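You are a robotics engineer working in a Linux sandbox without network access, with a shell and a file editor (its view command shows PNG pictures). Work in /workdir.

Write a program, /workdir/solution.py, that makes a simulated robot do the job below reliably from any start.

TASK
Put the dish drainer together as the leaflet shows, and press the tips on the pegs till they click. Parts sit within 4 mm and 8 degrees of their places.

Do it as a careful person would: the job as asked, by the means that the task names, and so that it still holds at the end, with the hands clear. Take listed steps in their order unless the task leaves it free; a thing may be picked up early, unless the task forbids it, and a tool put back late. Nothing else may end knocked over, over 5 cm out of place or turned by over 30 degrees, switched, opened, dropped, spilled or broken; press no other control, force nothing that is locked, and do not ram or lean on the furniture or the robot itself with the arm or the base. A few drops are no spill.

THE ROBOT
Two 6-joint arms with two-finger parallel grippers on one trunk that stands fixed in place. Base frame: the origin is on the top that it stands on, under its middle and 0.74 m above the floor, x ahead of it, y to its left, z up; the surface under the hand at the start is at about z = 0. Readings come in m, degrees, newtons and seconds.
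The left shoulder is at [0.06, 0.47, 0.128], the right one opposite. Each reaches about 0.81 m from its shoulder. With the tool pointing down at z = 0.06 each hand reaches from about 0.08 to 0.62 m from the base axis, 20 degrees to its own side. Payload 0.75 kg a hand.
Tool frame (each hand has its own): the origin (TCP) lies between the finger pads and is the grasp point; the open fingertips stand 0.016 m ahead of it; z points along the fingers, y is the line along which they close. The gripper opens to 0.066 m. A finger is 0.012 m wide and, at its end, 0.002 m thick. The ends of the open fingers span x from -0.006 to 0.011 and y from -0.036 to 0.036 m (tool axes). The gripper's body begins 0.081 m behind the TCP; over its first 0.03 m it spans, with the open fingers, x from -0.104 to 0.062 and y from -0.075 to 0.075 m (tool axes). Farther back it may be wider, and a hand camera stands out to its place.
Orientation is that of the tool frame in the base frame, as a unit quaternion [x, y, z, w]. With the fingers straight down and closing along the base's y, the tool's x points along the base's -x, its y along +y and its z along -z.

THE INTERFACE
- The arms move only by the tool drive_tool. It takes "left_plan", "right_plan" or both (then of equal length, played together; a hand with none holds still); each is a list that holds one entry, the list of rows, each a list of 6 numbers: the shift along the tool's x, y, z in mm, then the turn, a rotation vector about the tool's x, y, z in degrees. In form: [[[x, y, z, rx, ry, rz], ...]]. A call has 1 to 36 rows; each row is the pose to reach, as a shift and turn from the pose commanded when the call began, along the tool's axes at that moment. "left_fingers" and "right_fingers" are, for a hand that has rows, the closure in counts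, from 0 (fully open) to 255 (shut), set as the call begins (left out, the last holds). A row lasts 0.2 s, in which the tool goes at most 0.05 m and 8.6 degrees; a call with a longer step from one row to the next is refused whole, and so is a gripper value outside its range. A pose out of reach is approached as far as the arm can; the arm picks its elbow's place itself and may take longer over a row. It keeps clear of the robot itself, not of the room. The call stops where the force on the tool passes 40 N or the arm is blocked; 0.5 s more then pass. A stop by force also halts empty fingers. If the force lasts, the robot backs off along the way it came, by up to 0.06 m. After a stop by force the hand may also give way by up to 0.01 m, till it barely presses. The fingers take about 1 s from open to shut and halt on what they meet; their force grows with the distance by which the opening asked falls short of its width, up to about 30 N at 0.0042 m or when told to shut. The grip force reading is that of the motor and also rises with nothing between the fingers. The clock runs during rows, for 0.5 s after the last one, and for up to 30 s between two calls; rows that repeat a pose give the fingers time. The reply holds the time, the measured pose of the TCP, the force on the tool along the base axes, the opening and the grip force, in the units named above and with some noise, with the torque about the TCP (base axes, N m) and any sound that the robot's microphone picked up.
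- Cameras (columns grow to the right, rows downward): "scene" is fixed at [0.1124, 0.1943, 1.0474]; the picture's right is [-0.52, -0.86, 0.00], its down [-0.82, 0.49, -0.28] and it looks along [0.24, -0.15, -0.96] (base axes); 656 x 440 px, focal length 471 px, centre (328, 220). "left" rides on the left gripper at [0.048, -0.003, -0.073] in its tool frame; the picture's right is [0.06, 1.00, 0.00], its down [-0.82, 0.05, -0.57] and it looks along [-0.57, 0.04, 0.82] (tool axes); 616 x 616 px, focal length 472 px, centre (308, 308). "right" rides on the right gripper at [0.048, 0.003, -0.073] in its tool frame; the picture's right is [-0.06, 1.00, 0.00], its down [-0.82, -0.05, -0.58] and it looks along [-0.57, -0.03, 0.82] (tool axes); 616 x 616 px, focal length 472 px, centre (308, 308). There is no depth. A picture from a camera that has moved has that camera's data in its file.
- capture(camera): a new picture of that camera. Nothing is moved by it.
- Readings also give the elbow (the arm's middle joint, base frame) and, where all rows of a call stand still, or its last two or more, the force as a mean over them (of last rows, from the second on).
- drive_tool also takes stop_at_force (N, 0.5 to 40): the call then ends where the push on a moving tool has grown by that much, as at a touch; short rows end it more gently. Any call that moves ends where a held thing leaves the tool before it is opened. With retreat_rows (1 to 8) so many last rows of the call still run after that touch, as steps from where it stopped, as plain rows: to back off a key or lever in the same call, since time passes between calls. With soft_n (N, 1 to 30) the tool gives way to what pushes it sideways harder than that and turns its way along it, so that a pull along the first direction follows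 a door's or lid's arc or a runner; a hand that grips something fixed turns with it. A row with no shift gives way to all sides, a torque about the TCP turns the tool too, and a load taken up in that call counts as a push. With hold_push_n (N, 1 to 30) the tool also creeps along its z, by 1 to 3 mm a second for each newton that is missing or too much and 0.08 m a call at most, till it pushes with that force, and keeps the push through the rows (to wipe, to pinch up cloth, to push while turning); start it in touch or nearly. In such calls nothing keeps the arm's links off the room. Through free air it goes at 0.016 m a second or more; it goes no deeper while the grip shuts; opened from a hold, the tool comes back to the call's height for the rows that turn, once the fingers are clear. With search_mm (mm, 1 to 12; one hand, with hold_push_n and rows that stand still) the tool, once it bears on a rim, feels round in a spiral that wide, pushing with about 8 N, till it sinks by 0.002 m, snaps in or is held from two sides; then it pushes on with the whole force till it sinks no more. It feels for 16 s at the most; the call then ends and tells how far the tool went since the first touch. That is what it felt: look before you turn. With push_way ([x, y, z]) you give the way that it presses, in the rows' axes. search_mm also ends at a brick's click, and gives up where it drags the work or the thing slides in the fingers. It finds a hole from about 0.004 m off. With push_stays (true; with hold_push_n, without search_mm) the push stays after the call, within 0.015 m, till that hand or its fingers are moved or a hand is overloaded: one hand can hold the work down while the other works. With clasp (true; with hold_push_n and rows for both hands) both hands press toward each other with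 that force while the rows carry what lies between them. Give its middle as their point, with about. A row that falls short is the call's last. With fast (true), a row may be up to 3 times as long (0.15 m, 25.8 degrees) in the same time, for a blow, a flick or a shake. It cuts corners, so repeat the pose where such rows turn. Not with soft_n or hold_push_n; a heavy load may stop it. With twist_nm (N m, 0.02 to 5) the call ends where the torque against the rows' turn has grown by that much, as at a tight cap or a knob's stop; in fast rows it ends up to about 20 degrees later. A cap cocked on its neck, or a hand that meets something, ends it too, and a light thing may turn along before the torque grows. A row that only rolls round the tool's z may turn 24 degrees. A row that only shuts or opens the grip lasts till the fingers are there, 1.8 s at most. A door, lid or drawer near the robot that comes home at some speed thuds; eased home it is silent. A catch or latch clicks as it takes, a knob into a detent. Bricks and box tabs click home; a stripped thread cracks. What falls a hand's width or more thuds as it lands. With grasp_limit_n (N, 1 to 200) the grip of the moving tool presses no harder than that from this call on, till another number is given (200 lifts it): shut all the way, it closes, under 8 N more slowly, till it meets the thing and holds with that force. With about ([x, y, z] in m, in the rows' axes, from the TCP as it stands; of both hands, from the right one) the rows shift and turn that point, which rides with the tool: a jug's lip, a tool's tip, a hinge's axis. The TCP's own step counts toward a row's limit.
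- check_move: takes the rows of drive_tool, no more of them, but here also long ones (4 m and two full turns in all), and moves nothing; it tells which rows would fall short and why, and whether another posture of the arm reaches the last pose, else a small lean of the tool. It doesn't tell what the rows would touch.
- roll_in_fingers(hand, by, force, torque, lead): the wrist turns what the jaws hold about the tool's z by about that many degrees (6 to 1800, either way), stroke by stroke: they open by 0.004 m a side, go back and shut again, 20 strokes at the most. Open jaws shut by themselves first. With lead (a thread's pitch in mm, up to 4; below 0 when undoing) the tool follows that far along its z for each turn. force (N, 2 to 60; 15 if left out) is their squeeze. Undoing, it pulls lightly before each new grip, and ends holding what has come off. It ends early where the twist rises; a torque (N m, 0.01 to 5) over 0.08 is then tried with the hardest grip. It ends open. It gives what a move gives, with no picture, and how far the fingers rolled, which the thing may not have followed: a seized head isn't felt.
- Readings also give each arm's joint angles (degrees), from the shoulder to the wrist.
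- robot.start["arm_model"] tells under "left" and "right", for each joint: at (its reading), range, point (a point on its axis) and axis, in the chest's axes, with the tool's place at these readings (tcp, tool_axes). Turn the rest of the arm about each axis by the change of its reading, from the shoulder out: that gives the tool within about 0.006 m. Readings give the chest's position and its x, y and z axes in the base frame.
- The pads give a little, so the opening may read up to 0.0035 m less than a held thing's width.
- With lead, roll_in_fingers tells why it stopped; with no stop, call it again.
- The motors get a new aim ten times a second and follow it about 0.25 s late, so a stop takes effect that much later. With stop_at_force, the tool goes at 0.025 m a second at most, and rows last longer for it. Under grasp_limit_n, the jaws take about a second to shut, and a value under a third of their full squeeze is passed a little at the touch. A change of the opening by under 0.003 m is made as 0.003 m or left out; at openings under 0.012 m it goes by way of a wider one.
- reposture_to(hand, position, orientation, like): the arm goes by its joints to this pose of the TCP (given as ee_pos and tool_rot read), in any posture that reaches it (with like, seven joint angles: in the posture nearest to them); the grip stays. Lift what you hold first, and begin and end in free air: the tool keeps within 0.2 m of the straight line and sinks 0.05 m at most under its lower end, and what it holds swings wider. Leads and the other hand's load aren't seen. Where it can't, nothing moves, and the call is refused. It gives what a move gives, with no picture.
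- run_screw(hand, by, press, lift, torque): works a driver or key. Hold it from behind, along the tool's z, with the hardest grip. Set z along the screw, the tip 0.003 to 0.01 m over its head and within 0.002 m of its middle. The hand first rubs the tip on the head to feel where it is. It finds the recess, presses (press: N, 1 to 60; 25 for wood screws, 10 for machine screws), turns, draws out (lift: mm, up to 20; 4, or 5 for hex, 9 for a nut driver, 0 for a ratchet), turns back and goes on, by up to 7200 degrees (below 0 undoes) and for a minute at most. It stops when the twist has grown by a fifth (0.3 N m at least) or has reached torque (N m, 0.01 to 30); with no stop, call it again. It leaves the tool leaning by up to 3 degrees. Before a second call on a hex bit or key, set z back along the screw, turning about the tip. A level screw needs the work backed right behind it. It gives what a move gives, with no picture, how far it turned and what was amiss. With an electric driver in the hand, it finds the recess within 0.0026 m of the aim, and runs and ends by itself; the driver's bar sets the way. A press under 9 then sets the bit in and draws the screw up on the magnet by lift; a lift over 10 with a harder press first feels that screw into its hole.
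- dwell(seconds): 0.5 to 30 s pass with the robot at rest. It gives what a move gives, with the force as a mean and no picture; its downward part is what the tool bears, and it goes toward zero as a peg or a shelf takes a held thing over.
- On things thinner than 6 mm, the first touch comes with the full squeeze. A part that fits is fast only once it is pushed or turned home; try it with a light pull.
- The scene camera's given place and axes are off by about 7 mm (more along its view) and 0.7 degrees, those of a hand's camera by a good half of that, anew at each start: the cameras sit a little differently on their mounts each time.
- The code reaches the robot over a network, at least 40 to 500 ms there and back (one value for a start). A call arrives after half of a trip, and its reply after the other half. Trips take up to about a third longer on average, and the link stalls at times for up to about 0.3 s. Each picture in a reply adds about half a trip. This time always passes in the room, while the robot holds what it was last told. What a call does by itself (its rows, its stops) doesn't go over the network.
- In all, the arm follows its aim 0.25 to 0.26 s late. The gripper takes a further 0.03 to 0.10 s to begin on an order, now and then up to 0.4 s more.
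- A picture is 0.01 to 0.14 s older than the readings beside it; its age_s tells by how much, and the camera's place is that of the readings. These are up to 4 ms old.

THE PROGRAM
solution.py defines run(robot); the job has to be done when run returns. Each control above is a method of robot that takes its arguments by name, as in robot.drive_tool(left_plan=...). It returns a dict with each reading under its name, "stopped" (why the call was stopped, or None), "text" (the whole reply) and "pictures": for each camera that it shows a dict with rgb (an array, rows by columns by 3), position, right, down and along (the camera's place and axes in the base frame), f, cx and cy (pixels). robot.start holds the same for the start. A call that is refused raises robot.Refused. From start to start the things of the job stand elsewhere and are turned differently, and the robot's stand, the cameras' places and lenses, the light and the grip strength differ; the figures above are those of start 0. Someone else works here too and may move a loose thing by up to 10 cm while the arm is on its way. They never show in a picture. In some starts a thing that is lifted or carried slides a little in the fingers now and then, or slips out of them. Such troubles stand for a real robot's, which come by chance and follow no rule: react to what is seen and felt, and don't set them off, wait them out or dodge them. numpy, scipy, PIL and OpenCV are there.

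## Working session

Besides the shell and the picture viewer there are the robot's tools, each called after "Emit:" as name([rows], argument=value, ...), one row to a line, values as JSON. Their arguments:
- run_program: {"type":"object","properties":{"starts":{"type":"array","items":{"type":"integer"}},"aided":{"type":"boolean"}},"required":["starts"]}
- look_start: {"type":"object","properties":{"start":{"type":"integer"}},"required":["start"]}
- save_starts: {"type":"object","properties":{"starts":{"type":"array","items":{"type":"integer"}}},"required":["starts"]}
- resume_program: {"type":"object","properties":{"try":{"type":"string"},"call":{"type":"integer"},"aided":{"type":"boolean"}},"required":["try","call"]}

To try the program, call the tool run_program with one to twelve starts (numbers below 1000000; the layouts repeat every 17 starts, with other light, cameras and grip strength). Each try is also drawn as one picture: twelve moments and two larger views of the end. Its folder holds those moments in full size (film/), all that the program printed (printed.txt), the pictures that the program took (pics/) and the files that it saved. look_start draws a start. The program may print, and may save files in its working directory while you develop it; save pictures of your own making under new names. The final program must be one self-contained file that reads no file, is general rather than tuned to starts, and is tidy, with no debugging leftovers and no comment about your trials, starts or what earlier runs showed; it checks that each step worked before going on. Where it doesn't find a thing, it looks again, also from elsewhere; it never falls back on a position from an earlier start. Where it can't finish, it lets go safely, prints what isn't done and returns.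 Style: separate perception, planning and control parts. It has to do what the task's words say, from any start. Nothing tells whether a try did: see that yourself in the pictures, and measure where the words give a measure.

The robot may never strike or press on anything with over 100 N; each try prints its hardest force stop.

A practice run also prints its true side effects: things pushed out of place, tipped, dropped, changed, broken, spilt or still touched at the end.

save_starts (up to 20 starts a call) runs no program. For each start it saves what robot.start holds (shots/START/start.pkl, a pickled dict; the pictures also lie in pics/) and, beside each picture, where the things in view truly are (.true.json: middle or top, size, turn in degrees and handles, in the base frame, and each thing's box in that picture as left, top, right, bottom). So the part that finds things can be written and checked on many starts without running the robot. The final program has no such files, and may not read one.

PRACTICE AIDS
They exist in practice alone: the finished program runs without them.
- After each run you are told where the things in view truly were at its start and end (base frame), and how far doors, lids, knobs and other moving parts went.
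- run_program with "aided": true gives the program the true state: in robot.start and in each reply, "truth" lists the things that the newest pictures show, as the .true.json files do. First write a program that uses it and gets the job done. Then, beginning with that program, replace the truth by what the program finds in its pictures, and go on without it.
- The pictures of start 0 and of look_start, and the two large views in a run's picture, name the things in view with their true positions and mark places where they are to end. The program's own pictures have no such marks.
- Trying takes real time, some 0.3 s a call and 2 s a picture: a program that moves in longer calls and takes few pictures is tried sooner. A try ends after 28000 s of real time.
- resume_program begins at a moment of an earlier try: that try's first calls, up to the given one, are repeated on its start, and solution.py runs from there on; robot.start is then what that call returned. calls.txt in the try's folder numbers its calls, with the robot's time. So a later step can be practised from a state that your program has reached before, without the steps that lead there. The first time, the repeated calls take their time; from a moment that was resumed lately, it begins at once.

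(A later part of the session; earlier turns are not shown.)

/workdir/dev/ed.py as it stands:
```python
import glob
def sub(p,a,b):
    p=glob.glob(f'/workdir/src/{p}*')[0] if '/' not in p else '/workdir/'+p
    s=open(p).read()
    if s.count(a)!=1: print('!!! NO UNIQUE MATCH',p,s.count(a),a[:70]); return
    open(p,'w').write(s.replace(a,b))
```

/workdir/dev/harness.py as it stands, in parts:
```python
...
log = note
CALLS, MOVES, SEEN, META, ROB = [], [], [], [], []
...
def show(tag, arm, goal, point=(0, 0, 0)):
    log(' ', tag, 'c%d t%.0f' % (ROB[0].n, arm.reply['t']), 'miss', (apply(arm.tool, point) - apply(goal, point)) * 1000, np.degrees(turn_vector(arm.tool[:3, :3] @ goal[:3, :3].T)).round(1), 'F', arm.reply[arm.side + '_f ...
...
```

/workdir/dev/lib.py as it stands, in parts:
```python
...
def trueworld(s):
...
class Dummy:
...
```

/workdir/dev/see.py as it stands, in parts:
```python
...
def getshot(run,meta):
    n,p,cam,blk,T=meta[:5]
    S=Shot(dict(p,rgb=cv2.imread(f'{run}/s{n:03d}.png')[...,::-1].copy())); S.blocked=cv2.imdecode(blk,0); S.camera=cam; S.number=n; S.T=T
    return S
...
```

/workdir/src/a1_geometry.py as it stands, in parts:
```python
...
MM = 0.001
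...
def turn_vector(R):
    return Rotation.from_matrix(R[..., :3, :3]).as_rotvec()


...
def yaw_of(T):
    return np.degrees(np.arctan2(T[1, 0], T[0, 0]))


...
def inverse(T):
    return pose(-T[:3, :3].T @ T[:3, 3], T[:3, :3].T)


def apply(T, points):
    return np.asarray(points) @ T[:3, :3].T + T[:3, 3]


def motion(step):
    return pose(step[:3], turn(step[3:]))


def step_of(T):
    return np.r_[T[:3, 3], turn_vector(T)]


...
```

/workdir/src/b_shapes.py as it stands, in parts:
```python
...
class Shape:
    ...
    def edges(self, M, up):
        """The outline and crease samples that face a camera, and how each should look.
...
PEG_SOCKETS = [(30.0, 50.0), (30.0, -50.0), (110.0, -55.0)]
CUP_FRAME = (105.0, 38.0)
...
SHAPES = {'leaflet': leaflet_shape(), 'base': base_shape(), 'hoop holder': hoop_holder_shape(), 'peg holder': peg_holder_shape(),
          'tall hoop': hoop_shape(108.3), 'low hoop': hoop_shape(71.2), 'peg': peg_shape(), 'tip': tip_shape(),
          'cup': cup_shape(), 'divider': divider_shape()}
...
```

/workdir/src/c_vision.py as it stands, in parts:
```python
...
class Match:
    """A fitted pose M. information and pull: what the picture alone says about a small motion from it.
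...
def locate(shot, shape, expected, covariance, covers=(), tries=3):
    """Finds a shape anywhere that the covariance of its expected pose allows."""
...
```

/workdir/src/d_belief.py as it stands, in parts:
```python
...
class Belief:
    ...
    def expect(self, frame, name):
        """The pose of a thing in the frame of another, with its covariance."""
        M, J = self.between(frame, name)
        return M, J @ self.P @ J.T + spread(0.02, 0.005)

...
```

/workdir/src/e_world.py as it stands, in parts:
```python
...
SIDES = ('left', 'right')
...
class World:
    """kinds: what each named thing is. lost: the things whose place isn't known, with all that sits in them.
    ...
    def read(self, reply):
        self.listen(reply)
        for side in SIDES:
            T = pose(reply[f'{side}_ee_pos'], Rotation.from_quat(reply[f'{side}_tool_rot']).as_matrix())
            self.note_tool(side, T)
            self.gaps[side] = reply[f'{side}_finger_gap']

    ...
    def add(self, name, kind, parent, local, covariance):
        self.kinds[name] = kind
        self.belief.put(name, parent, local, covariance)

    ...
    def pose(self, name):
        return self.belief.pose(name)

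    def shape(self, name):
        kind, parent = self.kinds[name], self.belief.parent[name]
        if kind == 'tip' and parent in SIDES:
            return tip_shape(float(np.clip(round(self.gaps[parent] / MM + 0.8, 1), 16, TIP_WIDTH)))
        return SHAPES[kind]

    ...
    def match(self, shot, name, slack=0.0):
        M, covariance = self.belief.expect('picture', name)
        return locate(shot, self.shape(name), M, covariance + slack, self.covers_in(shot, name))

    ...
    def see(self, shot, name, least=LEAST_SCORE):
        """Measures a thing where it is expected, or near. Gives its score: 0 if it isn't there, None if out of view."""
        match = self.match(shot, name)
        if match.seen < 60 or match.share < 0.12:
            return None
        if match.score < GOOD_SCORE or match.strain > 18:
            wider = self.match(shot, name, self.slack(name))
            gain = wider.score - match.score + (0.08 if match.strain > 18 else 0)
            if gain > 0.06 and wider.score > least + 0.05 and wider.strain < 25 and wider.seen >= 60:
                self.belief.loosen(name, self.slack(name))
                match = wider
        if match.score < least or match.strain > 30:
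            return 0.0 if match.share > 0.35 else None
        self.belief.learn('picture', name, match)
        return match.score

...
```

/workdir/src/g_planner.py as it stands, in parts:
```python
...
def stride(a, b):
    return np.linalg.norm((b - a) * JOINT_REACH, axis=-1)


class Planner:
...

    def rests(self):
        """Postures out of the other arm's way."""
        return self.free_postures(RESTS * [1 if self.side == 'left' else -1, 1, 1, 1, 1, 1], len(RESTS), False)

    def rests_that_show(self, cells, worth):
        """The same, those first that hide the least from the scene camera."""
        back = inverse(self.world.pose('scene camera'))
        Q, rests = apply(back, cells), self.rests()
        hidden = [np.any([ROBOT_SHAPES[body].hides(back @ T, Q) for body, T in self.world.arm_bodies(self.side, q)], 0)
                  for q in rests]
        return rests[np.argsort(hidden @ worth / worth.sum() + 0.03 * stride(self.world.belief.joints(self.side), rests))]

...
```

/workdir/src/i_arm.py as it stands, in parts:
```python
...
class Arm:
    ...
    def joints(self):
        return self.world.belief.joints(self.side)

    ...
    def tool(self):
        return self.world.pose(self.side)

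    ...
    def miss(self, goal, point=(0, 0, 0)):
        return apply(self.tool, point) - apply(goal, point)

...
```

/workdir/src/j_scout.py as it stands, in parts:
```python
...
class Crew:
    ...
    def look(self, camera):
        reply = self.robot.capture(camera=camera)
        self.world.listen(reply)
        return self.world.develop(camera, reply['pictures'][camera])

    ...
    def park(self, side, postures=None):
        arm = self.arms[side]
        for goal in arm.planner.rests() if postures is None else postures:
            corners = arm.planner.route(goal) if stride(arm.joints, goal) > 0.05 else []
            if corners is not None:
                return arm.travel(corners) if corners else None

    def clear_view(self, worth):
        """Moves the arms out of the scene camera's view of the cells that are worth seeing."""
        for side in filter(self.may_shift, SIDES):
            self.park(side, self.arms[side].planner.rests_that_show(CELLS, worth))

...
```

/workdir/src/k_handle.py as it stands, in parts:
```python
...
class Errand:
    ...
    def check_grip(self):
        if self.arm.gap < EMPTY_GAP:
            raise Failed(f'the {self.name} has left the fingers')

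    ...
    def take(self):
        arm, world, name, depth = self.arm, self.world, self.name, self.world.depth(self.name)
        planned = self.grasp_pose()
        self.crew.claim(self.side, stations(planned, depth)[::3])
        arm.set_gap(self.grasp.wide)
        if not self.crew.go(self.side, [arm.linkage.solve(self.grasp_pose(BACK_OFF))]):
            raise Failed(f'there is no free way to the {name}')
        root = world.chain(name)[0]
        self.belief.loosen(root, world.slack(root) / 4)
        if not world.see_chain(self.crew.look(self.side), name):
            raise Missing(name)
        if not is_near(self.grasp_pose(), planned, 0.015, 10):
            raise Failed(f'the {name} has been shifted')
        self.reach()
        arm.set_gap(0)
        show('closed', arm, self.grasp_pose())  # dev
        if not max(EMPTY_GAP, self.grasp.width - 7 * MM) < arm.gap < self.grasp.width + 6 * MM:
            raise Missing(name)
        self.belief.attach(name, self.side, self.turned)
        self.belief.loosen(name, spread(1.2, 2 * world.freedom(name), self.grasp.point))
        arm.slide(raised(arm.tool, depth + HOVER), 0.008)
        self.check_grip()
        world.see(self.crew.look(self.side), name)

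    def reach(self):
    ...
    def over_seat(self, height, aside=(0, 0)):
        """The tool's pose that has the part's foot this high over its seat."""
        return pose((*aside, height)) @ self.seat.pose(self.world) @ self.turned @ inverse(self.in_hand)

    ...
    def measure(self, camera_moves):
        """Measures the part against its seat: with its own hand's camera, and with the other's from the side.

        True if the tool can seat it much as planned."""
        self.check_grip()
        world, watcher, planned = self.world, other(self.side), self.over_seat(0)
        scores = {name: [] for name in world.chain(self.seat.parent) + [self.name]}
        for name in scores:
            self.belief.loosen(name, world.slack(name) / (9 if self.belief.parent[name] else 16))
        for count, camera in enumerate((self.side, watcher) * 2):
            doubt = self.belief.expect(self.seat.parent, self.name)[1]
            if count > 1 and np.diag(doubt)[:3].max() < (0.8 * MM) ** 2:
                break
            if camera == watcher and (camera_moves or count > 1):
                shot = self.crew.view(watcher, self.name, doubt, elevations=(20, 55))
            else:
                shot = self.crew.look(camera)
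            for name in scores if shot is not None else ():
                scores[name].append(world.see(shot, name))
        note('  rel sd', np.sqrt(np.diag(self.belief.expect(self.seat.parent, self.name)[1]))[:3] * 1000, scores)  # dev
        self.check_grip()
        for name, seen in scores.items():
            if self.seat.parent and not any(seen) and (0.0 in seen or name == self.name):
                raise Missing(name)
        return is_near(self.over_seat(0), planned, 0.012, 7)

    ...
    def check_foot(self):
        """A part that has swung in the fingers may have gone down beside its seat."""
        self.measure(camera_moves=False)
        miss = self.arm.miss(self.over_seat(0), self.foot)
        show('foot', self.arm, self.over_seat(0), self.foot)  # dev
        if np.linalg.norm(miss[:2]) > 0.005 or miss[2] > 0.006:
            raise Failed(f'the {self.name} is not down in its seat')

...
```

```bash
cd /workdir && grep -A32 "down c250" runs/021_start17/log.txt | cut -c1-150 | sed -E 's/  +/ /g'; grep -A9 "down c145" runs/021_start17/log.txt | cut -c1-150 | sed -E 's/  +/ /g'
```

```text
 down c250 t529 miss [-0.73 -0.02 0.1 ] [-0. 0.1 0.1] F [2.5, 4.4, 9.5] gap 0.0029
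 pic 88 right base score 0.65 seen 1795 share 0.15 strain 1.2 [-0.09 0.03 -0.34] [ 0. 0.03 -0.12]
 pic 88 right cup score 0.69 seen 1724 share 0.61 strain 6.4 [-0.88 0.13 0.06] [0.02 0.12 0.02]
 pic 88 right divider score 0.57 seen 154 share 0.28 strain 0.1 [-0.27 -0.58 -0.07] [-0.4 0.03 -0.01]
 pic 89 left base score 0.58 seen 1417 share 0.13 strain 0.2 [-0.17 0.12 0.07] [-0. 0.01 -0.02]
 pic 89 left cup score 0.54 seen 876 share 0.64 strain 0.4 [-0.03 -0.1 -0.04] [ 0.02 -0.02 0.02]
 pic 89 left divider score 0.33 seen 193 share 0.27 strain 2.4 [-1.23 0.08 -0.29] [0.03 0.45 0.06]
 pic 89 left divider score 0.56 seen 152 share 0.22 strain 0.5 [ 1.07 3.26 -0.51] [ 2.23 -1.19 2.37]
 pic 90 right base score 0.65 seen 1766 share 0.15 strain 0.7 [-0.05 -0.01 -0.26] [0. 0.02 0.01]
 pic 90 right cup score 0.72 seen 1630 share 0.58 strain 1.4 [0.02 0.05 0.02] [-0.06 0.02 -0.01]
 pic 90 right divider score 0.52 seen 219 share 0.38 strain 2.1 [-1.22 -0.91 0.08] [-1.19 1.1 -0.74]
 pic 91 left base score 0.63 seen 2977 share 0.32 strain 4.6 [ 0.65 -0.19 0.62] [ 0.07 -0.07 -0.04]
 pic 91 left cup score 0.59 seen 838 share 0.67 strain 0.9 [ 0.05 -0.02 -0.06] [-0.02 -0.03 0.01]
 pic 91 left divider score 0.40 seen 220 share 0.35 strain 0.3 [-1.32 -0.01 0.1 ] [-0.03 0.84 0.21]
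 pic 91 left divider score 0.51 seen 195 share 0.25 strain 1.8 [ 3.59 1.09 -0.37] [ 2.48 -2.5 -0.46]
 rel sd [2.59 8.25 0.53] {'base': [0.6487488425442154, 0.5842904236569991, 0.6545991960123229, 0.6337079055610028], 'cup': [0.6917015530307532, 0.539
 foot c255 t529 miss [ 2.15 4.77 -0.7 ] [ 4.1 -1.2 1.4] F [2.5, 4.4, 9.5] gap 0.0029
SETBACK 255 the divider is not down in its seat
 pic 92 right base score 0.68 seen 2580 share 0.21 strain 1.9 [ 0.13 -0.54 0.43] [-0.02 -0.03 0.16]
 pic 92 right cup score 0.72 seen 1321 share 0.69 strain 2.3 [-0.24 0.26 -0.16] [-0.1 -0.08 -0.14]
 pic 92 right divider score 0.62 seen 411 share 0.63 strain 5.7 [-3.92 -2.93 -0.89] [-3.05 2.78 -1.54]
 pic 93 left base score 0.62 seen 2176 share 0.24 strain 0.6 [-0.55 -0.08 0.12] [-0.01 0.02 0.01]
 pic 93 left cup score 0.57 seen 1031 share 0.75 strain 2.5 [0.05 0.01 0.14] [0.12 0.02 0.02]
 pic 93 left divider score 0.47 seen 648 share 0.91 strain 8.3 [ 0.15 -0.11 1.17] [-0.05 -0.22 0.09]
 rel sd [0.19 0.12 0.24] {'base': [0.6793916069623042, 0.6164555919373333], 'cup': [0.7221552570193743, 0.5744810306282374], 'divider': [0.6184273882
 over c263 t557 miss [-0.09 0.29 1.69] [-0.1 0.3 0.1] F [6.7, 14.3, 4.1] gap 0.0029
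 tap c264 t559 miss [-0.48 -0.16 -8.47] [-0.1 0.1 0. ] F [7.8, 14.9, 4.2] gap 0.0029
 down c265 t561 miss [-0.54 -0.49 56.62] [-0.1 0.1 -0.1] F [6.1, 13.7, 3.4] gap 0.0029
 down c266 t563 miss [ 1.6 -0.5 37.96] [-0. -0.3 0.3] F [2.0, 3.7, 3.6] gap 0.0029
 down c267 t565 miss [ 1.11 -0.59 17.5 ] [-0.2 -0.1 -0.1] F [1.1, 0.3, 3.2] gap 0.0029
 down c268 t567 miss [ 0.77 -0.86 -0.56] [-0.3 -0.1 -0.1] F [1.8, 3.1, 7.8] gap 0.0029
 pic 94 right base score 0.66 seen 1657 share 0.14 strain 0.4 [-0.24 0.26 -0.19] [-0.01 0.01 -0.13]
 pic 94 right cup score 0.70 seen 1699 share 0.60 strain 5.4 [ 0.26 -0.63 0.08] [0.07 0.06 0.13]
 down c145 t318 miss [-0.03 0.84 -0.24] [ 0. -0.2 0.2] F [-0.3, 1.0, 5.1] gap 0.0023
 pic 53 left base score 0.51 seen 1479 share 0.09 strain 1.1 [0.13 0.15 0.31] [ 0.01 0.05 -0.06]
 pic 53 left low hoop score 0.63 seen 323 share 0.30 strain 12.4 [-3.33 6.44 -2.64] [ 4.88 1.86 -1.17]
 pic 54 right base score 0.53 seen 4390 share 0.55 strain 0.3 [-0.21 0.01 0.09] [ 0.03 -0.01 0.03]
 pic 54 right low hoop score 0.34 seen 391 share 0.70 strain 4.0 [2.19 0.57 0.47] [ 1.18 -1.98 -0.3 ]
 pic 54 right low hoop score 0.39 seen 462 share 0.83 strain 1.1 [1.46 2.11 1.23] [2.96 0.28 2.39]
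 rel sd [0.48 0.73 0.38] {'base': [None, 0.5259639063104037], 'hoop 2': [0.6294970379318876, 0.3424169686327003]}
 foot c147 t318 miss [ 3.55 -5.63 -2.23] [-5.6 -2.5 -1.4] F [-0.3, 1.0, 5.1] gap 0.0023
SETBACK 147 the hoop 2 is not down in its seat
 pic 55 left base score 0.61 seen 1634 share 0.13 strain 1.7 [ 0.26 -0.12 0.44] [-0. 0.06 -0.01]
```

```bash
cd /workdir/dev && grep -A16 "SETBACK 147" ../runs/021_start17/log.txt | grep hoop | cut -c1-150 | sed -E 's/  +/ /g'; python see.py 021_start17 53 54 -c "low hoop" -w 500
```

```text
SETBACK 147 the hoop 2 is not down in its seat
 pic 55 left low hoop score 0.53 seen 373 share 0.39 strain 2.9 [-3.2 -0.34 -0.6 ] [-0.92 2.72 0.29]
 pic 56 right low hoop score 0.24 seen 519 share 0.88 strain 0.3 [ 0.15 -0.08 0.07] [-0.01 -0.08 -0.02]
 pic 56 right low hoop score 0.63 seen 485 share 0.82 strain 2.2 [ 1.53 -8.81 2.69] [-5.96 -1.99 2.3 ]
 pic 57 left low hoop score 0.58 seen 333 share 0.33 strain 4.3 [3.01 2.74 1.12] [ 1.1 -0.7 -0.93]
 rel sd [0.28 0.13 0.22] {'base': [0.6065492171992701, 0.4845125612538442, 0.6045415813889718], 'hoop 2': [0.5298429010203392, 0.6346120646023393, 0.
 pic 58 left low hoop score 0.60 seen 310 share 0.28 strain 0.1 [0.21 0.4 0.27] [ 0.27 -0.24 0.19]
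 pic 59 right low hoop score 0.46 seen 387 share 0.65 strain 1.1 [0.59 0.12 0.18] [ 0.23 -0.74 -0.13]
 rel sd [0.74 0.53 0.31] {'base': [None, 0.4858813905890605], 'hoop 2': [0.5981287118287648, 0.4610623808686634]}
```

View /workdir/v/a.png

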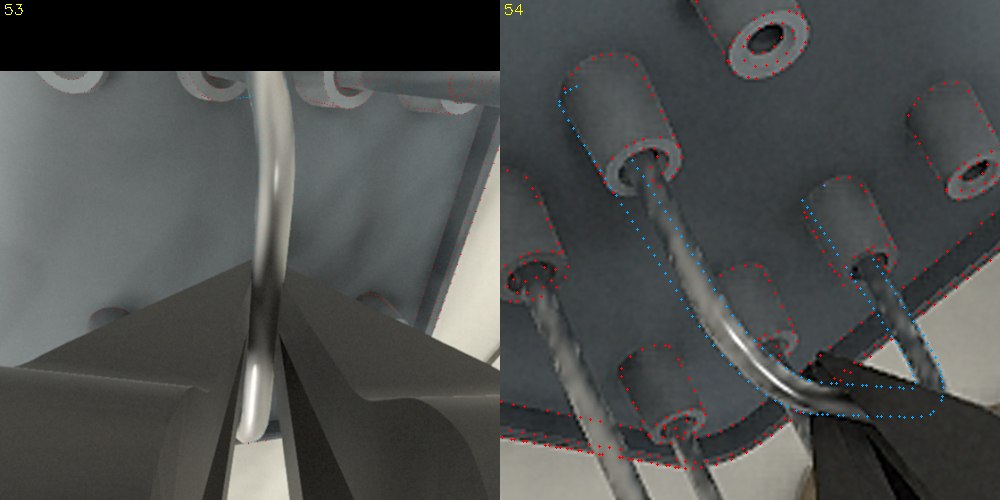

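```bash
cd /workdir && cat > dev/st.py <<'EOF'
import sys,re,glob,collections,numpy as np
rows=collections.defaultdict(list)
for f in sorted(sum([glob.glob(f'/workdir/runs/{r}*/log.txt') for r in sys.argv[1:]],[])):
    cur=None
    for l in open(f):
        if l.startswith('====='):
            w=l.split(); cur=dict(run=f.split('/')[-2],taps=0,wig=0,prod=0,sb=0); rows[w[1]].append(cur)
        elif cur is not None:
            if l.startswith('  tap'): cur['taps']+=1
            if l.startswith('  wiggle'): cur['wig']+=1
            if l.startswith('  prod'): cur['prod']+=1
            if l.startswith('SETBACK'): cur['sb']+=1
for k,v in rows.items():
    print(k,len(v),'trouble:',' '.join('%s(t%d w%d p%d s%d)'%(c['run'].replace('start',''),c['taps'],c['wig'],c['prod'],c['sb']) for c in v if c['taps']!=1 or c['wig'] or c['prod'] or c['sb']))
EOF
python dev/st.py 021; grep -h -E "heard: [^s]" runs/021*/log.txt | head; grep -h END runs/021*/log.txt; grep -h "^final" runs/021*/log.txt | awk '{print $2}' | sort | uniq -c;  grep -h "^final" runs/021*/log.txt | grep -v "\[" | head -20
```

```text
hoop 40 trouble: 021_12(t1 w0 p0 s8) 021_13(t1 w1 p0 s0) 021_16(t2 w0 p0 s1) 021_17(t2 w0 p0 s1) 021_23(t2 w0 p0 s1)
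cup 9 trouble: 021_11(t1 w1 p0 s0)
divider 9 trouble: 021_14(t1 w1 p0 s0) 021_17(t3 w0 p0 s2) 021_19(t1 w1 p0 s0) 021_3(t1 w0 p0 s1)
peg 27 trouble: 021_18(t1 w1 p0 s0)
tip 29 trouble: 021_11(t0 w0 p0 s1) 021_17(t0 w0 p0 s1)
END real 920 sim 784 calls 446 pics 140
END real 370 sim 327 calls 180 pics 75
END real 861 sim 686 calls 420 pics 140
END real 960 sim 844 calls 442 pics 138
END real 872 sim 718 calls 440 pics 143
END real 1112 sim 999 calls 493 pics 166
END real 899 sim 771 calls 434 pics 136
END real 851 sim 723 calls 421 pics 137
END real 903 sim 741 calls 453 pics 147
END real 863 sim 741 calls 425 pics 142
      9 cup
      9 divider
     40 hoop
     27 peg
```

```bash
cd /workdir/dev && cat > sl.py <<'EOF'
from lib import *
import sys
for d in sorted(sum([glob.glob(f'/workdir/runs/{r}*') for r in sys.argv[1:]],[])):
    try: META,SEEN=pickle.load(open(d+'/seen.pkl','rb')); MOVES,CALLS=pickle.load(open(d+'/moves.pkl','rb'))
    except Exception as e: continue
    ck=sorted(glob.glob(d+'/ck*.pkl'))[0]; st=pickle.load(open(ck,'rb')); w=World(Dummy(st['start']))
    out=[]; prev={}
    for m in META:
        n,call,known,arms=m[0],m[5],m[7],m[8]
        for s in SIDES:
            c=[c for c in CALLS if c[1]==s and c[0]<=call]
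            load=c[-1][9] if c else None
            if load and load in known:
                L=inverse(w.linkages[s].tool(arms[s][0]))@known[load][1]
                if s in prev and prev[s][0]==load:
                    D=L@inverse(prev[s][1]); sh=np.linalg.norm(apply(D,[.004,0,.008])-[.004,0,.008])*1e3; 
                    an=np.degrees(np.arccos(min(1,L[:3,2]@prev[s][1][:3,2]))) if 'tip' in load or 'peg' in load else np.degrees(np.linalg.norm(turn_vector(D)))
                    if sh>2.5 or an>4: out.append('%s p%d %.1fmm %.1fdeg'%(load,n-1,sh,an))
                prev[s]=(load,L)
            else: prev.pop(s,None)
    print(d.split('/')[-1],'; '.join(out))
EOF
python sl.py 017 018 019 021
```

```text
017_start10 hoop 3 p23 1.3mm 5.9deg; hoop 3 p24 7.8mm 1.7degTraceback (most recent call last):
  File "/workdir/dev/sl.py", line 6, in <module>
    ck=sorted(glob.glob(d+'/ck*.pkl'))[0]; st=pickle.load(open(ck,'rb')); w=World(Dummy(st['start']))
       ~~~~~~~~~~~~~~~~~~~~~~~~~~~~~~~^^^
IndexError: list index out of range
```

```bash
cd /workdir/dev && sed -i "s/^    ck=sorted/    if not glob.glob(d+'\/ck*.pkl'): continue\n    ck=sorted/" sl.py && python sl.py 017 018 019 021
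```

```text
017_start10 hoop 3 p23 1.3mm 5.9deg; hoop 3 p24 7.8mm 1.7deg
017_start6 hoop 3 p73 3.0mm 2.1deg; hoop 3 p75 5.9mm 8.5deg; hoop 3 p76 3.6mm 7.8deg; hoop 3 p77 3.2mm 7.5deg; hoop 3 p78 4.6mm 2.8deg; hoop 3 p79 4.6mm 2.3deg; hoop 3 p80 2.6mm 6.6deg; hoop 1 p92 2.7mm 0.7deg; hoop 4 p103 3.1mm 2.7deg; divider p134 2.6mm 3.7deg; peg 2 p153 3.2mm 1.5deg
017_start8 hoop 4 p29 2.8mm 2.5deg; hoop 1 p36 3.0mm 5.1deg; hoop 1 p38 5.4mm 5.3deg; hoop 1 p39 4.7mm 4.7deg; cup p53 5.0mm 1.8deg; tip 2 p99 2.9mm 1.5deg; tip 2 p100 3.0mm 1.4deg; tip 2 p102 2.5mm 1.3deg
017_start9 hoop 3 p45 3.7mm 5.2deg; hoop 3 p46 5.0mm 4.0deg; tip 2 p91 3.0mm 0.4deg; tip 2 p92 3.0mm 0.3deg
019_start11 
019_start12 hoop 1 p50 0.8mm 5.7deg; hoop 1 p52 6.4mm 12.1deg; hoop 1 p53 5.1mm 14.5deg
019_start3 divider p76 2.7mm 2.0deg; peg 2 p84 3.8mm 0.9deg
019_start4 divider p68 3.4mm 3.0deg
019_start5 
019_start7 hoop 2 p56 2.7mm 4.1deg; hoop 2 p57 3.7mm 2.7deg
021_start11 
021_start12 hoop 1 p44 2.7mm 1.6deg
021_start13 hoop 4 p51 3.7mm 2.2deg; hoop 4 p52 4.4mm 3.6deg; hoop 4 p53 3.3mm 4.4deg; hoop 4 p54 3.4mm 4.8deg; hoop 4 p55 5.7mm 5.6deg; hoop 2 p63 2.8mm 3.5deg; divider p81 3.0mm 1.7deg; peg 3 p93 3.0mm 2.4deg; peg 3 p94 2.9mm 2.3deg; peg 2 p114 2.6mm 1.7deg
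021_start14 hoop 3 p42 1.1mm 4.0deg; hoop 2 p56 0.4mm 7.8deg; divider p83 3.5mm 1.8deg; tip 2 p120 0.2mm 4.1deg
021_start16 hoop 2 p55 2.4mm 5.2deg; hoop 2 p56 3.0mm 4.5deg; hoop 2 p57 5.6mm 5.5deg; hoop 2 p58 4.5mm 7.0deg; hoop 2 p61 1.4mm 5.1deg; hoop 2 p62 1.8mm 4.9deg
021_start17 hoop 2 p53 3.2mm 5.3deg; hoop 2 p56 3.3mm 6.7deg; hoop 2 p57 3.0mm 1.6deg; hoop 4 p66 2.9mm 2.1deg; hoop 4 p67 2.8mm 4.4deg; hoop 4 p68 3.4mm 3.1deg; divider p91 3.2mm 3.5deg; divider p92 2.7mm 4.4deg; divider p96 1.4mm 4.0deg; divider p102 2.1mm 4.0deg
021_start18 hoop 1 p41 1.8mm 4.1deg; hoop 4 p51 6.2mm 3.0deg; hoop 4 p53 7.7mm 1.1deg; hoop 2 p64 2.5mm 2.3deg
021_start19 hoop 4 p61 3.3mm 3.4deg; hoop 4 p62 2.7mm 0.7deg
021_start23 hoop 2 p61 4.2mm 3.3deg; hoop 2 p62 5.1mm 1.1deg; hoop 2 p64 4.5mm 2.0deg; hoop 2 p65 4.0mm 4.1deg; hoop 2 p66 4.5mm 10.4deg; hoop 2 p67 1.8mm 8.2deg; hoop 2 p68 2.7mm 1.5deg; hoop 2 p69 3.5mm 7.3deg; hoop 2 p71 3.3mm 5.0deg; hoop 2 p72 4.0mm 0.9deg
021_start3 hoop 2 p66 3.5mm 1.4deg; hoop 2 p68 2.3mm 4.3deg
```

```bash
cd /workdir/dev && cat see.py | head -40; cat > c2.py <<'EOF'
from ed import sub
sub('b_', '''        """The outline and crease samples that face a camera, and how each should look.
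''', '''        """The outline and crease samples that face a camera, how each should look, and its outer side.
''')
sub('b_', '''        hue = np.where(on_top[:, None], self.top_hue[i], self.wall_hue[i]) * np.where(left_shows, -1, 1)[:, None]
''', '''        outward = np.where(left_shows, 1, -1) * outline[i]
        hue = np.where(on_top[:, None], self.top_hue[i], self.wall_hue[i]) * -outward[:, None]
''')
sub('b_', '''1 - 0.65 * np.abs(shading))
''', '''1 - 0.65 * np.abs(shading)), outward
''')
sub('c_', 'i, hue, unsigned = shape.edges(M, shot.up)', 'i, hue, unsigned, outward = shape.edges(M, shot.up)')
sub('c_', '''        self.length = np.clip(length[keep], spacing, max(spacing, 8))
''', '''        self.length = np.clip(length[keep], spacing, max(spacing, 8))
        self.swell = outward[keep] * np.hypot(SWELL_PIXELS, SWELL * shot.f / Q[keep, 2])
''')
sub('c_', '''class Edges:
''', '''SWELL, SWELL_PIXELS = 0.15 * MM, 0.25  # how much thicker or thinner than its shape a thing may look


class Edges:
''')
sub('c_', '''    M, stiffness, edges = start, np.linalg.inv(covariance), None
''', '''    M, stiffness, edges, step = start, np.eye(7), None, np.zeros(7)
    stiffness[:6, :6] = np.linalg.inv(covariance)
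''')
sub('c_', '''        away, step = step_of(inverse(expected) @ M), np.zeros(6)
''', '''        J, away = np.c_[J, edges.swell], np.r_[step_of(inverse(expected) @ M), 0]
        step[:6] = 0
''')
sub('c_', "        M = M @ motion(step)\n    found", "        M = M @ motion(step[:6])\n    found")
sub('c_', '''    away = away + step
    return Match(M, information, J.T @ (weight * (target - J @ step)),
                 float(''', '''    away = away + step
    shape_only = information[:6, :6] - np.outer(information[:6, 6], information[6, :6]) / (information[6, 6] + 1)
    return Match(M, shape_only, (J.T @ (weight * (target - J @ step)))[:6],
                 float(''')
EOF
PYTHONPATH=. python c2.py
```

```text
# see.py RUN pics... [-k scale] [-c kind] [-n] : overlays of fitted poses -> v/a.png
import sys
from lib import *
def runpath(r): return sorted(glob.glob(f'/workdir/runs/{r}*'))[0]
def getshot(run,meta):
    n,p,cam,blk,T=meta[:5]
    S=Shot(dict(p,rgb=cv2.imread(f'{run}/s{n:03d}.png')[...,::-1].copy())); S.blocked=cv2.imdecode(blk,0); S.camera=cam; S.number=n; S.T=T
    return S
if __name__=='__main__':
    a=sys.argv[1:]; opt={}
    for f in ('-k','-c','-cols','-w'):
        if f in a: i=a.index(f); opt[f]=a[i+1]; del a[i:i+2]
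    plain='-n' in a; a=[x for x in a if x!='-n']
    run=runpath(a[0]); META,SEEN=pickle.load(open(run+'/seen.pkl','rb')); M={m[0]:m for m in META}; ims=[]
    for n in map(int,a[1:]):
        S=getshot(run,M[n]); its={}
        for s in SEEN:
            if s[0]==n: its[(s[1],tuple(s[2][:3,3].round(2)))]=s
        its=list(its.values()); k=float(opt.get('-k',1))
        c=[s for s in its if s[1]==opt.get('-c')]
        if c:
            uv=S.project(apply(c[-1][4],SHAPES[c[-1][1]].vertices)); mid=(uv.min(0)+uv.max(0))/2; h=max(40,(uv.max(0)-uv.min(0)).max()*.65); W=int(opt.get('-w',400)); k=W/(2*h)
        im=overlay(S,[] if plain else [(SHAPES[s[1]],s[4]) for s in its],k,.7) if k>=1 else cv2.resize(overlay(S,[] if plain else [(SHAPES[s[1]],s[4]) for s in its],1,.7),None,fx=k,fy=k,interpolation=cv2.INTER_AREA)
        if c: im=cv2.warpAffine(im,np.array([[1,0,W/2-mid[0]*k],[0,1,W/2-mid[1]*k]]).round(),(W,W))
        cv2.putText(im,str(n),(3,14),0,.5,(255,255,0),1); ims.append(im)
    save(grid(ims,int(opt.get('-cols',3))))
```

```bash
cd /workdir/dev && cat > q1.py <<'EOF'
from see import *
import collections
st=collections.defaultdict(list)
for run in sorted(glob.glob('/workdir/runs/021_*'))[1:7]:
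    META,SEEN=pickle.load(open(run+'/seen.pkl','rb')); M={m[0]:m for m in META}; MOVES,CALLS=pickle.load(open(run+'/moves.pkl','rb')); done=set(); S=None
    for n,kind,exp,cov,res,score,covers in SEEN:
        m=M[n]; cam=m[2]
        if cam=='scene' or (n,kind) in done or kind in('base','leaflet','hoop holder','peg holder'): continue
        loads={s:([c for c in CALLS if c[1]==s and c[0]<=m[5]] or [[None]*10])[-1][9] for s in SIDES}
        held=[s for s in SIDES if loads[s] and m[7].get(loads[s],[0])[0]==kind]
        if not held or (held[0]!=cam and kind not in('low hoop','tall hoop')): continue
        done.add((n,kind))
        if S is None or S.number!=n: S=getshot(run,m)
        r=locate(S,SHAPES[kind],exp,cov,[(SHAPES[k],T) for k,T in covers])
        a,b=step_of(inverse(exp)@res),step_of(inverse(exp)@r.M)
        st[kind,held[0]==cam].append(np.r_[np.abs(a[:3])*1e3,np.degrees(np.abs(a[3:])),score,np.abs(b[:3])*1e3,np.degrees(np.abs(b[3:])),r.score])
for k,v in st.items():
    v=np.array(v); print(k,len(v)); print('  old rms',np.sqrt((v**2).mean(0))[:7].round(2),'max',v.max(0)[:6].round(1)); print('  new rms',np.sqrt((v**2).mean(0))[7:].round(2),'max',v.max(0)[7:13].round(1))
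EOF
time python q1.py
```

```text
('tall hoop', True) 42
  old rms [1.5  2.46 0.73 1.41 0.82 0.49 0.66] max [3.4 7.4 1.6 3.9 1.9 1.5]
  new rms [1.51 1.76 0.57 0.99 0.79 0.48 0.68] max [3.3 7.2 1.5 3.8 1.9 1.4]
('tall hoop', False) 25
  old rms [0.89 2.28 1.03 1.16 0.44 0.15 0.54] max [2.3 3.6 1.9 2.  1.1 0.4]
  new rms [0.86 2.26 0.93 1.13 0.42 0.13 0.52] max [2.4 3.7 1.6 2.1 1.1 0.3]
('low hoop', True) 51
  old rms [1.85 2.81 1.26 2.15 1.31 0.73 0.59] max [5.4 9.7 3.5 8.2 3.3 2. ]
  new rms [1.5  1.78 0.77 1.5  1.16 0.71 0.64] max [4.5 8.6 2.2 7.8 3.2 2.6]
('low hoop', False) 33
  old rms [1.36 1.64 1.08 1.04 1.01 0.21 0.45] max [4.6 4.2 2.4 2.4 3.3 1. ]
  new rms [1.47 1.54 1.09 1.07 1.1  0.15 0.43] max [4.8 4.2 2.4 2.3 3.6 0.4]
('cup', True) 15
  old rms [0.63 0.24 0.27 0.17 0.08 0.14 0.68] max [2.  0.5 0.6 0.6 0.2 0.4]
  new rms [0.63 0.24 0.23 0.17 0.08 0.14 0.69] max [2.  0.5 0.6 0.5 0.2 0.4]
('divider', True) 29
  old rms [1.31 1.38 0.57 1.03 0.76 0.88 0.67] max [3.9 5.  1.6 3.5 2.8 2.9]
  new rms [1.12 1.25 0.49 1.01 0.72 0.81 0.67] max [4.1 4.8 1.3 3.4 2.7 2.6]
('peg', True) 47
  old rms [1.09 0.31 0.81 0.31 0.59 0.06 0.59] max [5.3 0.6 2.  1.1 2.2 0.2]
  new rms [1.04 0.31 0.7  0.31 0.62 0.04 0.59] max [5.3 0.6 1.9 1.1 2.2 0.2]
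('tip', True) 52
  old rms [0.62 0.49 0.58 0.39 0.9  0.01 0.66] max [2.4 1.8 1.4 1.6 4.1 0. ]
  new rms [0.69 0.71 0.55 1.69 1.06 0.01 0.55] max [2.5 2.7 1.4 6.1 3.7 0. ]
real	0m38.867s
user	0m37.787s
sys	0m1.223s
```

```bash
cd /workdir/dev && cat > c3.py <<'EOF'
from ed import sub
import re
# --- guard against a loose fit that only seems better
sub('e_', '''            gain = wider.score - match.score + (0.08 if match.strain > 18 else 0)
            if gain > 0.06 and wider.score > least + 0.05 and wider.strain < 25 and wider.seen >= 60:
''', '''            gain = wider.score * min(1.0, wider.seen / match.seen) - match.score + (0.08 if match.strain > 18 else 0)
            if gain > 0.05 + 20 / match.seen and wider.score > least + 0.05 and wider.strain < 25:
''')
sub('k_', '''        self.check_grip()
        world.see(self.crew.look(self.side), name)
''', '''        self.check_grip()
''')
sub('k_', 'enumerate((self.side, watcher) * 2)', 'enumerate((watcher, self.side) * 2)')
sub('k_', '''        """Measures the part against its seat: with its own hand's camera, and with the other's from the side.
''', '''        """Measures the part against its seat: with the other hand's camera from the side, and with its own.
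''')
sub('k_', '''        show('foot', self.arm, self.over_seat(0), self.foot)  # dev
        if np.linalg.norm(miss[:2]) > 0.005 or miss[2] > 0.006:
''', '''        doubt = np.sqrt(np.diag(self.belief.expect(self.seat.parent, self.name)[1])[:2].max())
        show('foot', self.arm, self.over_seat(0), self.foot)  # dev
        if np.linalg.norm(miss[:2]) > 0.006 + 1.5 * doubt:
''')
sub('k_', "is not down in its seat'", "has gone down beside its seat'")
# --- parking postures get their own name
p='/workdir/src/g_planner.py'; s=open(p).read()
s=s.replace('RESTS','PARKING').replace('def rests(','def parkings(').replace('def rests_that_show(','def parkings_that_show(')
s=s.replace('Q, rests = apply(back, cells), self.rests()','Q, postures = apply(back, cells), self.parkings()').replace('for q in rests]','for q in postures]')
s=s.replace('        return rests[np.argsort(hidden @ worth / worth.sum() + 0.03 * stride(self.world.belief.joints(self.side), rests))]','        travel = stride(self.world.belief.joints(self.side), postures)\n        return postures[np.argsort(hidden @ worth / worth.sum() + 0.03 * travel)]')
open(p,'w').write(s)
sub('j_','planner.rests() if','planner.parkings() if'); sub('j_','planner.rests_that_show','planner.parkings_that_show')
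EOF
PYTHONPATH=. python c3.py; grep -h "^=====" ../runs/0{19,21}*/log.txt | awk '{k=$2; c[k]=c[k]" "$NF"/"$(NF-2)} END {for (k in c) print k, c[k]}' | fold -w 220
```

```text
divider  9.2/50 0.1/0 0.7/30 0.1/0 0.2/10 5.3/70 0.1/0 2.7/60 0.0/0 0.1/0 1.7/40 4.8/70 1.5/40 0.1/0
tip  2.7/0 1.3/10 4.0/30 3.1/10 2.8/0 2.6/0 2.6/0 3.4/20 3.4/20 2.9/0 2.7/0 3.1/10 2.8/0 2.7/0 3.2/10 3.0/10 3.1/10 2.7/0 3.9/30 3.4/20 3.0/10 2.7/0 2.6/0 2.6/0 3.3/20 3.4/20 3.0/10 3.0/10 4.0/30 4.1/30 2.8/0 4.0/30 3.5/
20 3.0/10 4.1/30 3.9/30 3.0/10 2.7/0 2.6/0 2.6/0
cup  0.3/20 0.1/0 1.8/20 0.1/0 0.1/0 0.3/20 0.0/0 1.3/40 0.0/0 0.0/0 0.1/10 1.6/40 0.1/10 0.1/0
hoop  0.0/0 0.0/0 0.1/12 0.0/0 0.7/28 0.5/18 3.2/28 0.0/0 0.0/0 0.3/12 0.0/0 0.8/28 0.6/25 0.3/12 0.2/12 0.3/18 0.2/12 0.2/12 0.2/0 0.0/0 0.0/0 0.3/12 0.0/0 0.0/0 0.2/0 0.3/12 0.0/0 0.7/28 0.4/18 0.2/12 0.2/12 0.0/0 0.0/
0 0.3/12 0.0/0 0.0/0 0.2/12 0.3/12 0.2/12 0.0/0 0.0/0 0.2/12 0.0/0 0.1/12 0.1/12 0.2/12 0.0/0 0.1/12 0.0/0 0.2/12 0.0/0 0.0/0 0.0/0 0.2/12 0.0/0 0.2/12 0.2/12 0.2/12 0.0/0 0.0/0 0.0/0 0.3/12 0.0/0
peg  0.0/0 0.0/0 0.1/10 0.6/30 0.1/10 0.0/0 0.0/0 0.0/0 0.0/0 0.2/10 0.0/0 0.0/0 0.3/20 0.0/0 0.0/0 0.1/10 0.0/0 0.0/0 0.3/20 0.3/20 0.1/10 0.0/0 0.0/0 0.0/0 0.3/20 0.1/10 0.1/10 0.6/30 0.6/30 0.1/10 0.6/30 0.3/20 0.1/10
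 0.7/30 0.6/30 0.1/10 0.0/0 0.0/0 0.1/10
```

```bash
cd /workdir/dev && cat > q2.py <<'EOF'
from lib import *
import time
for s in range(17):
    job=trueworld(s); w=job.world; B=w.pose('base'); L,R=(w.linkages[k].shoulder for k in SIDES)
    d=lambda p,sh: np.linalg.norm((p-sh)[:2])
    cup=apply(B,np.r_[CUP_FRAME,0]*MM); pegs=[apply(B,np.r_[p,0]*MM) for p in PEG_SOCKETS]; hp=apply(B,[-.125,0,0])
    print(s,'base',B[:2,3].round(2),round(yaw_of(B)),'cupseat R %.2f'%d(cup,R),'pegs R %.2f'%max(d(p,R) for p in pegs),'hoop L %.2f'%d(hp,L),'| div src L %.2f R %.2f'%(d(w.pose('divider')[:3,3],L),d(w.pose('divider')[:3,3],R)),'cup src R %.2f'%d(w.pose('cup')[:3,3],R),'sh',R.round(3))
print(w.linkages['left'].lengths)
EOF
python q2.py
```

```text
0 base [0.34 0.04] -157 cupseat R 0.48 pegs R 0.59 hoop L 0.55 | div src L 0.86 R 0.39 cup src R 0.19 sh [ 0.06  -0.47   0.128]
1 base [0.24 0.07] 162 cupseat R 0.54 pegs R 0.63 hoop L 0.53 | div src L 0.84 R 0.47 cup src R 0.24 sh [ 0.06  -0.47   0.128]
2 base [0.25 0.06] 11 cupseat R 0.66 pegs R 0.62 hoop L 0.44 | div src L 0.84 R 0.45 cup src R 0.29 sh [ 0.06  -0.47   0.128]
3 base [ 0.3  -0.01] -90 cupseat R 0.45 pegs R 0.52 hoop L 0.43 | div src L 0.90 R 0.48 cup src R 0.17 sh [ 0.06  -0.47   0.128]
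4 base [ 0.26 -0.  ] 91 cupseat R 0.60 pegs R 0.63 hoop L 0.63 | div src L 0.90 R 0.31 cup src R 0.47 sh [ 0.06  -0.47   0.128]
5 base [ 0.23 -0.03] -178 cupseat R 0.40 pegs R 0.50 hoop L 0.58 | div src L 0.94 R 0.35 cup src R 0.28 sh [ 0.06  -0.47   0.128]
6 base [0.26 0.06] 151 cupseat R 0.56 pegs R 0.65 hoop L 0.56 | div src L 0.83 R 0.35 cup src R 0.41 sh [ 0.06  -0.47   0.128]
7 base [0.32 0.04] -91 cupseat R 0.50 pegs R 0.57 hoop L 0.41 | div src L 0.90 R 0.45 cup src R 0.17 sh [ 0.06  -0.47   0.128]
8 base [0.34 0.06] -96 cupseat R 0.52 pegs R 0.59 hoop L 0.41 | div src L 0.89 R 0.39 cup src R 0.41 sh [ 0.06  -0.47   0.128]
9 base [0.24 0.  ] 10 cupseat R 0.59 pegs R 0.56 hoop L 0.49 | div src L 0.87 R 0.34 cup src R 0.21 sh [ 0.06  -0.47   0.128]
10 base [ 0.23 -0.04] 87 cupseat R 0.56 pegs R 0.59 hoop L 0.65 | div src L 0.88 R 0.42 cup src R 0.23 sh [ 0.06  -0.47   0.128]
11 base [0.25 0.03] -13 cupseat R 0.60 pegs R 0.59 hoop L 0.42 | div src L 0.89 R 0.43 cup src R 0.33 sh [ 0.06  -0.47   0.128]
12 base [0.37 0.05] 85 cupseat R 0.69 pegs R 0.73 hoop L 0.62 | div src L 0.87 R 0.40 cup src R 0.39 sh [ 0.06  -0.47   0.128]
13 base [0.22 0.06] -90 cupseat R 0.47 pegs R 0.54 hoop L 0.33 | div src L 0.82 R 0.37 cup src R 0.23 sh [ 0.06  -0.47   0.128]
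14 base [0.31 0.02] 15 cupseat R 0.65 pegs R 0.61 hoop L 0.50 | div src L 0.88 R 0.32 cup src R 0.24 sh [ 0.06  -0.47   0.128]
15 base [0.41 0.04] 83 cupseat R 0.70 pegs R 0.74 hoop L 0.65 | div src L 0.88 R 0.43 cup src R 0.20 sh [ 0.06  -0.47   0.128]
16 base [0.22 0.03] -98 cupseat R 0.43 pegs R 0.51 hoop L 0.37 | div src L 0.86 R 0.41 cup src R 0.34 sh [ 0.06  -0.47   0.128]
[0.3058 0.3    0.1997]
```

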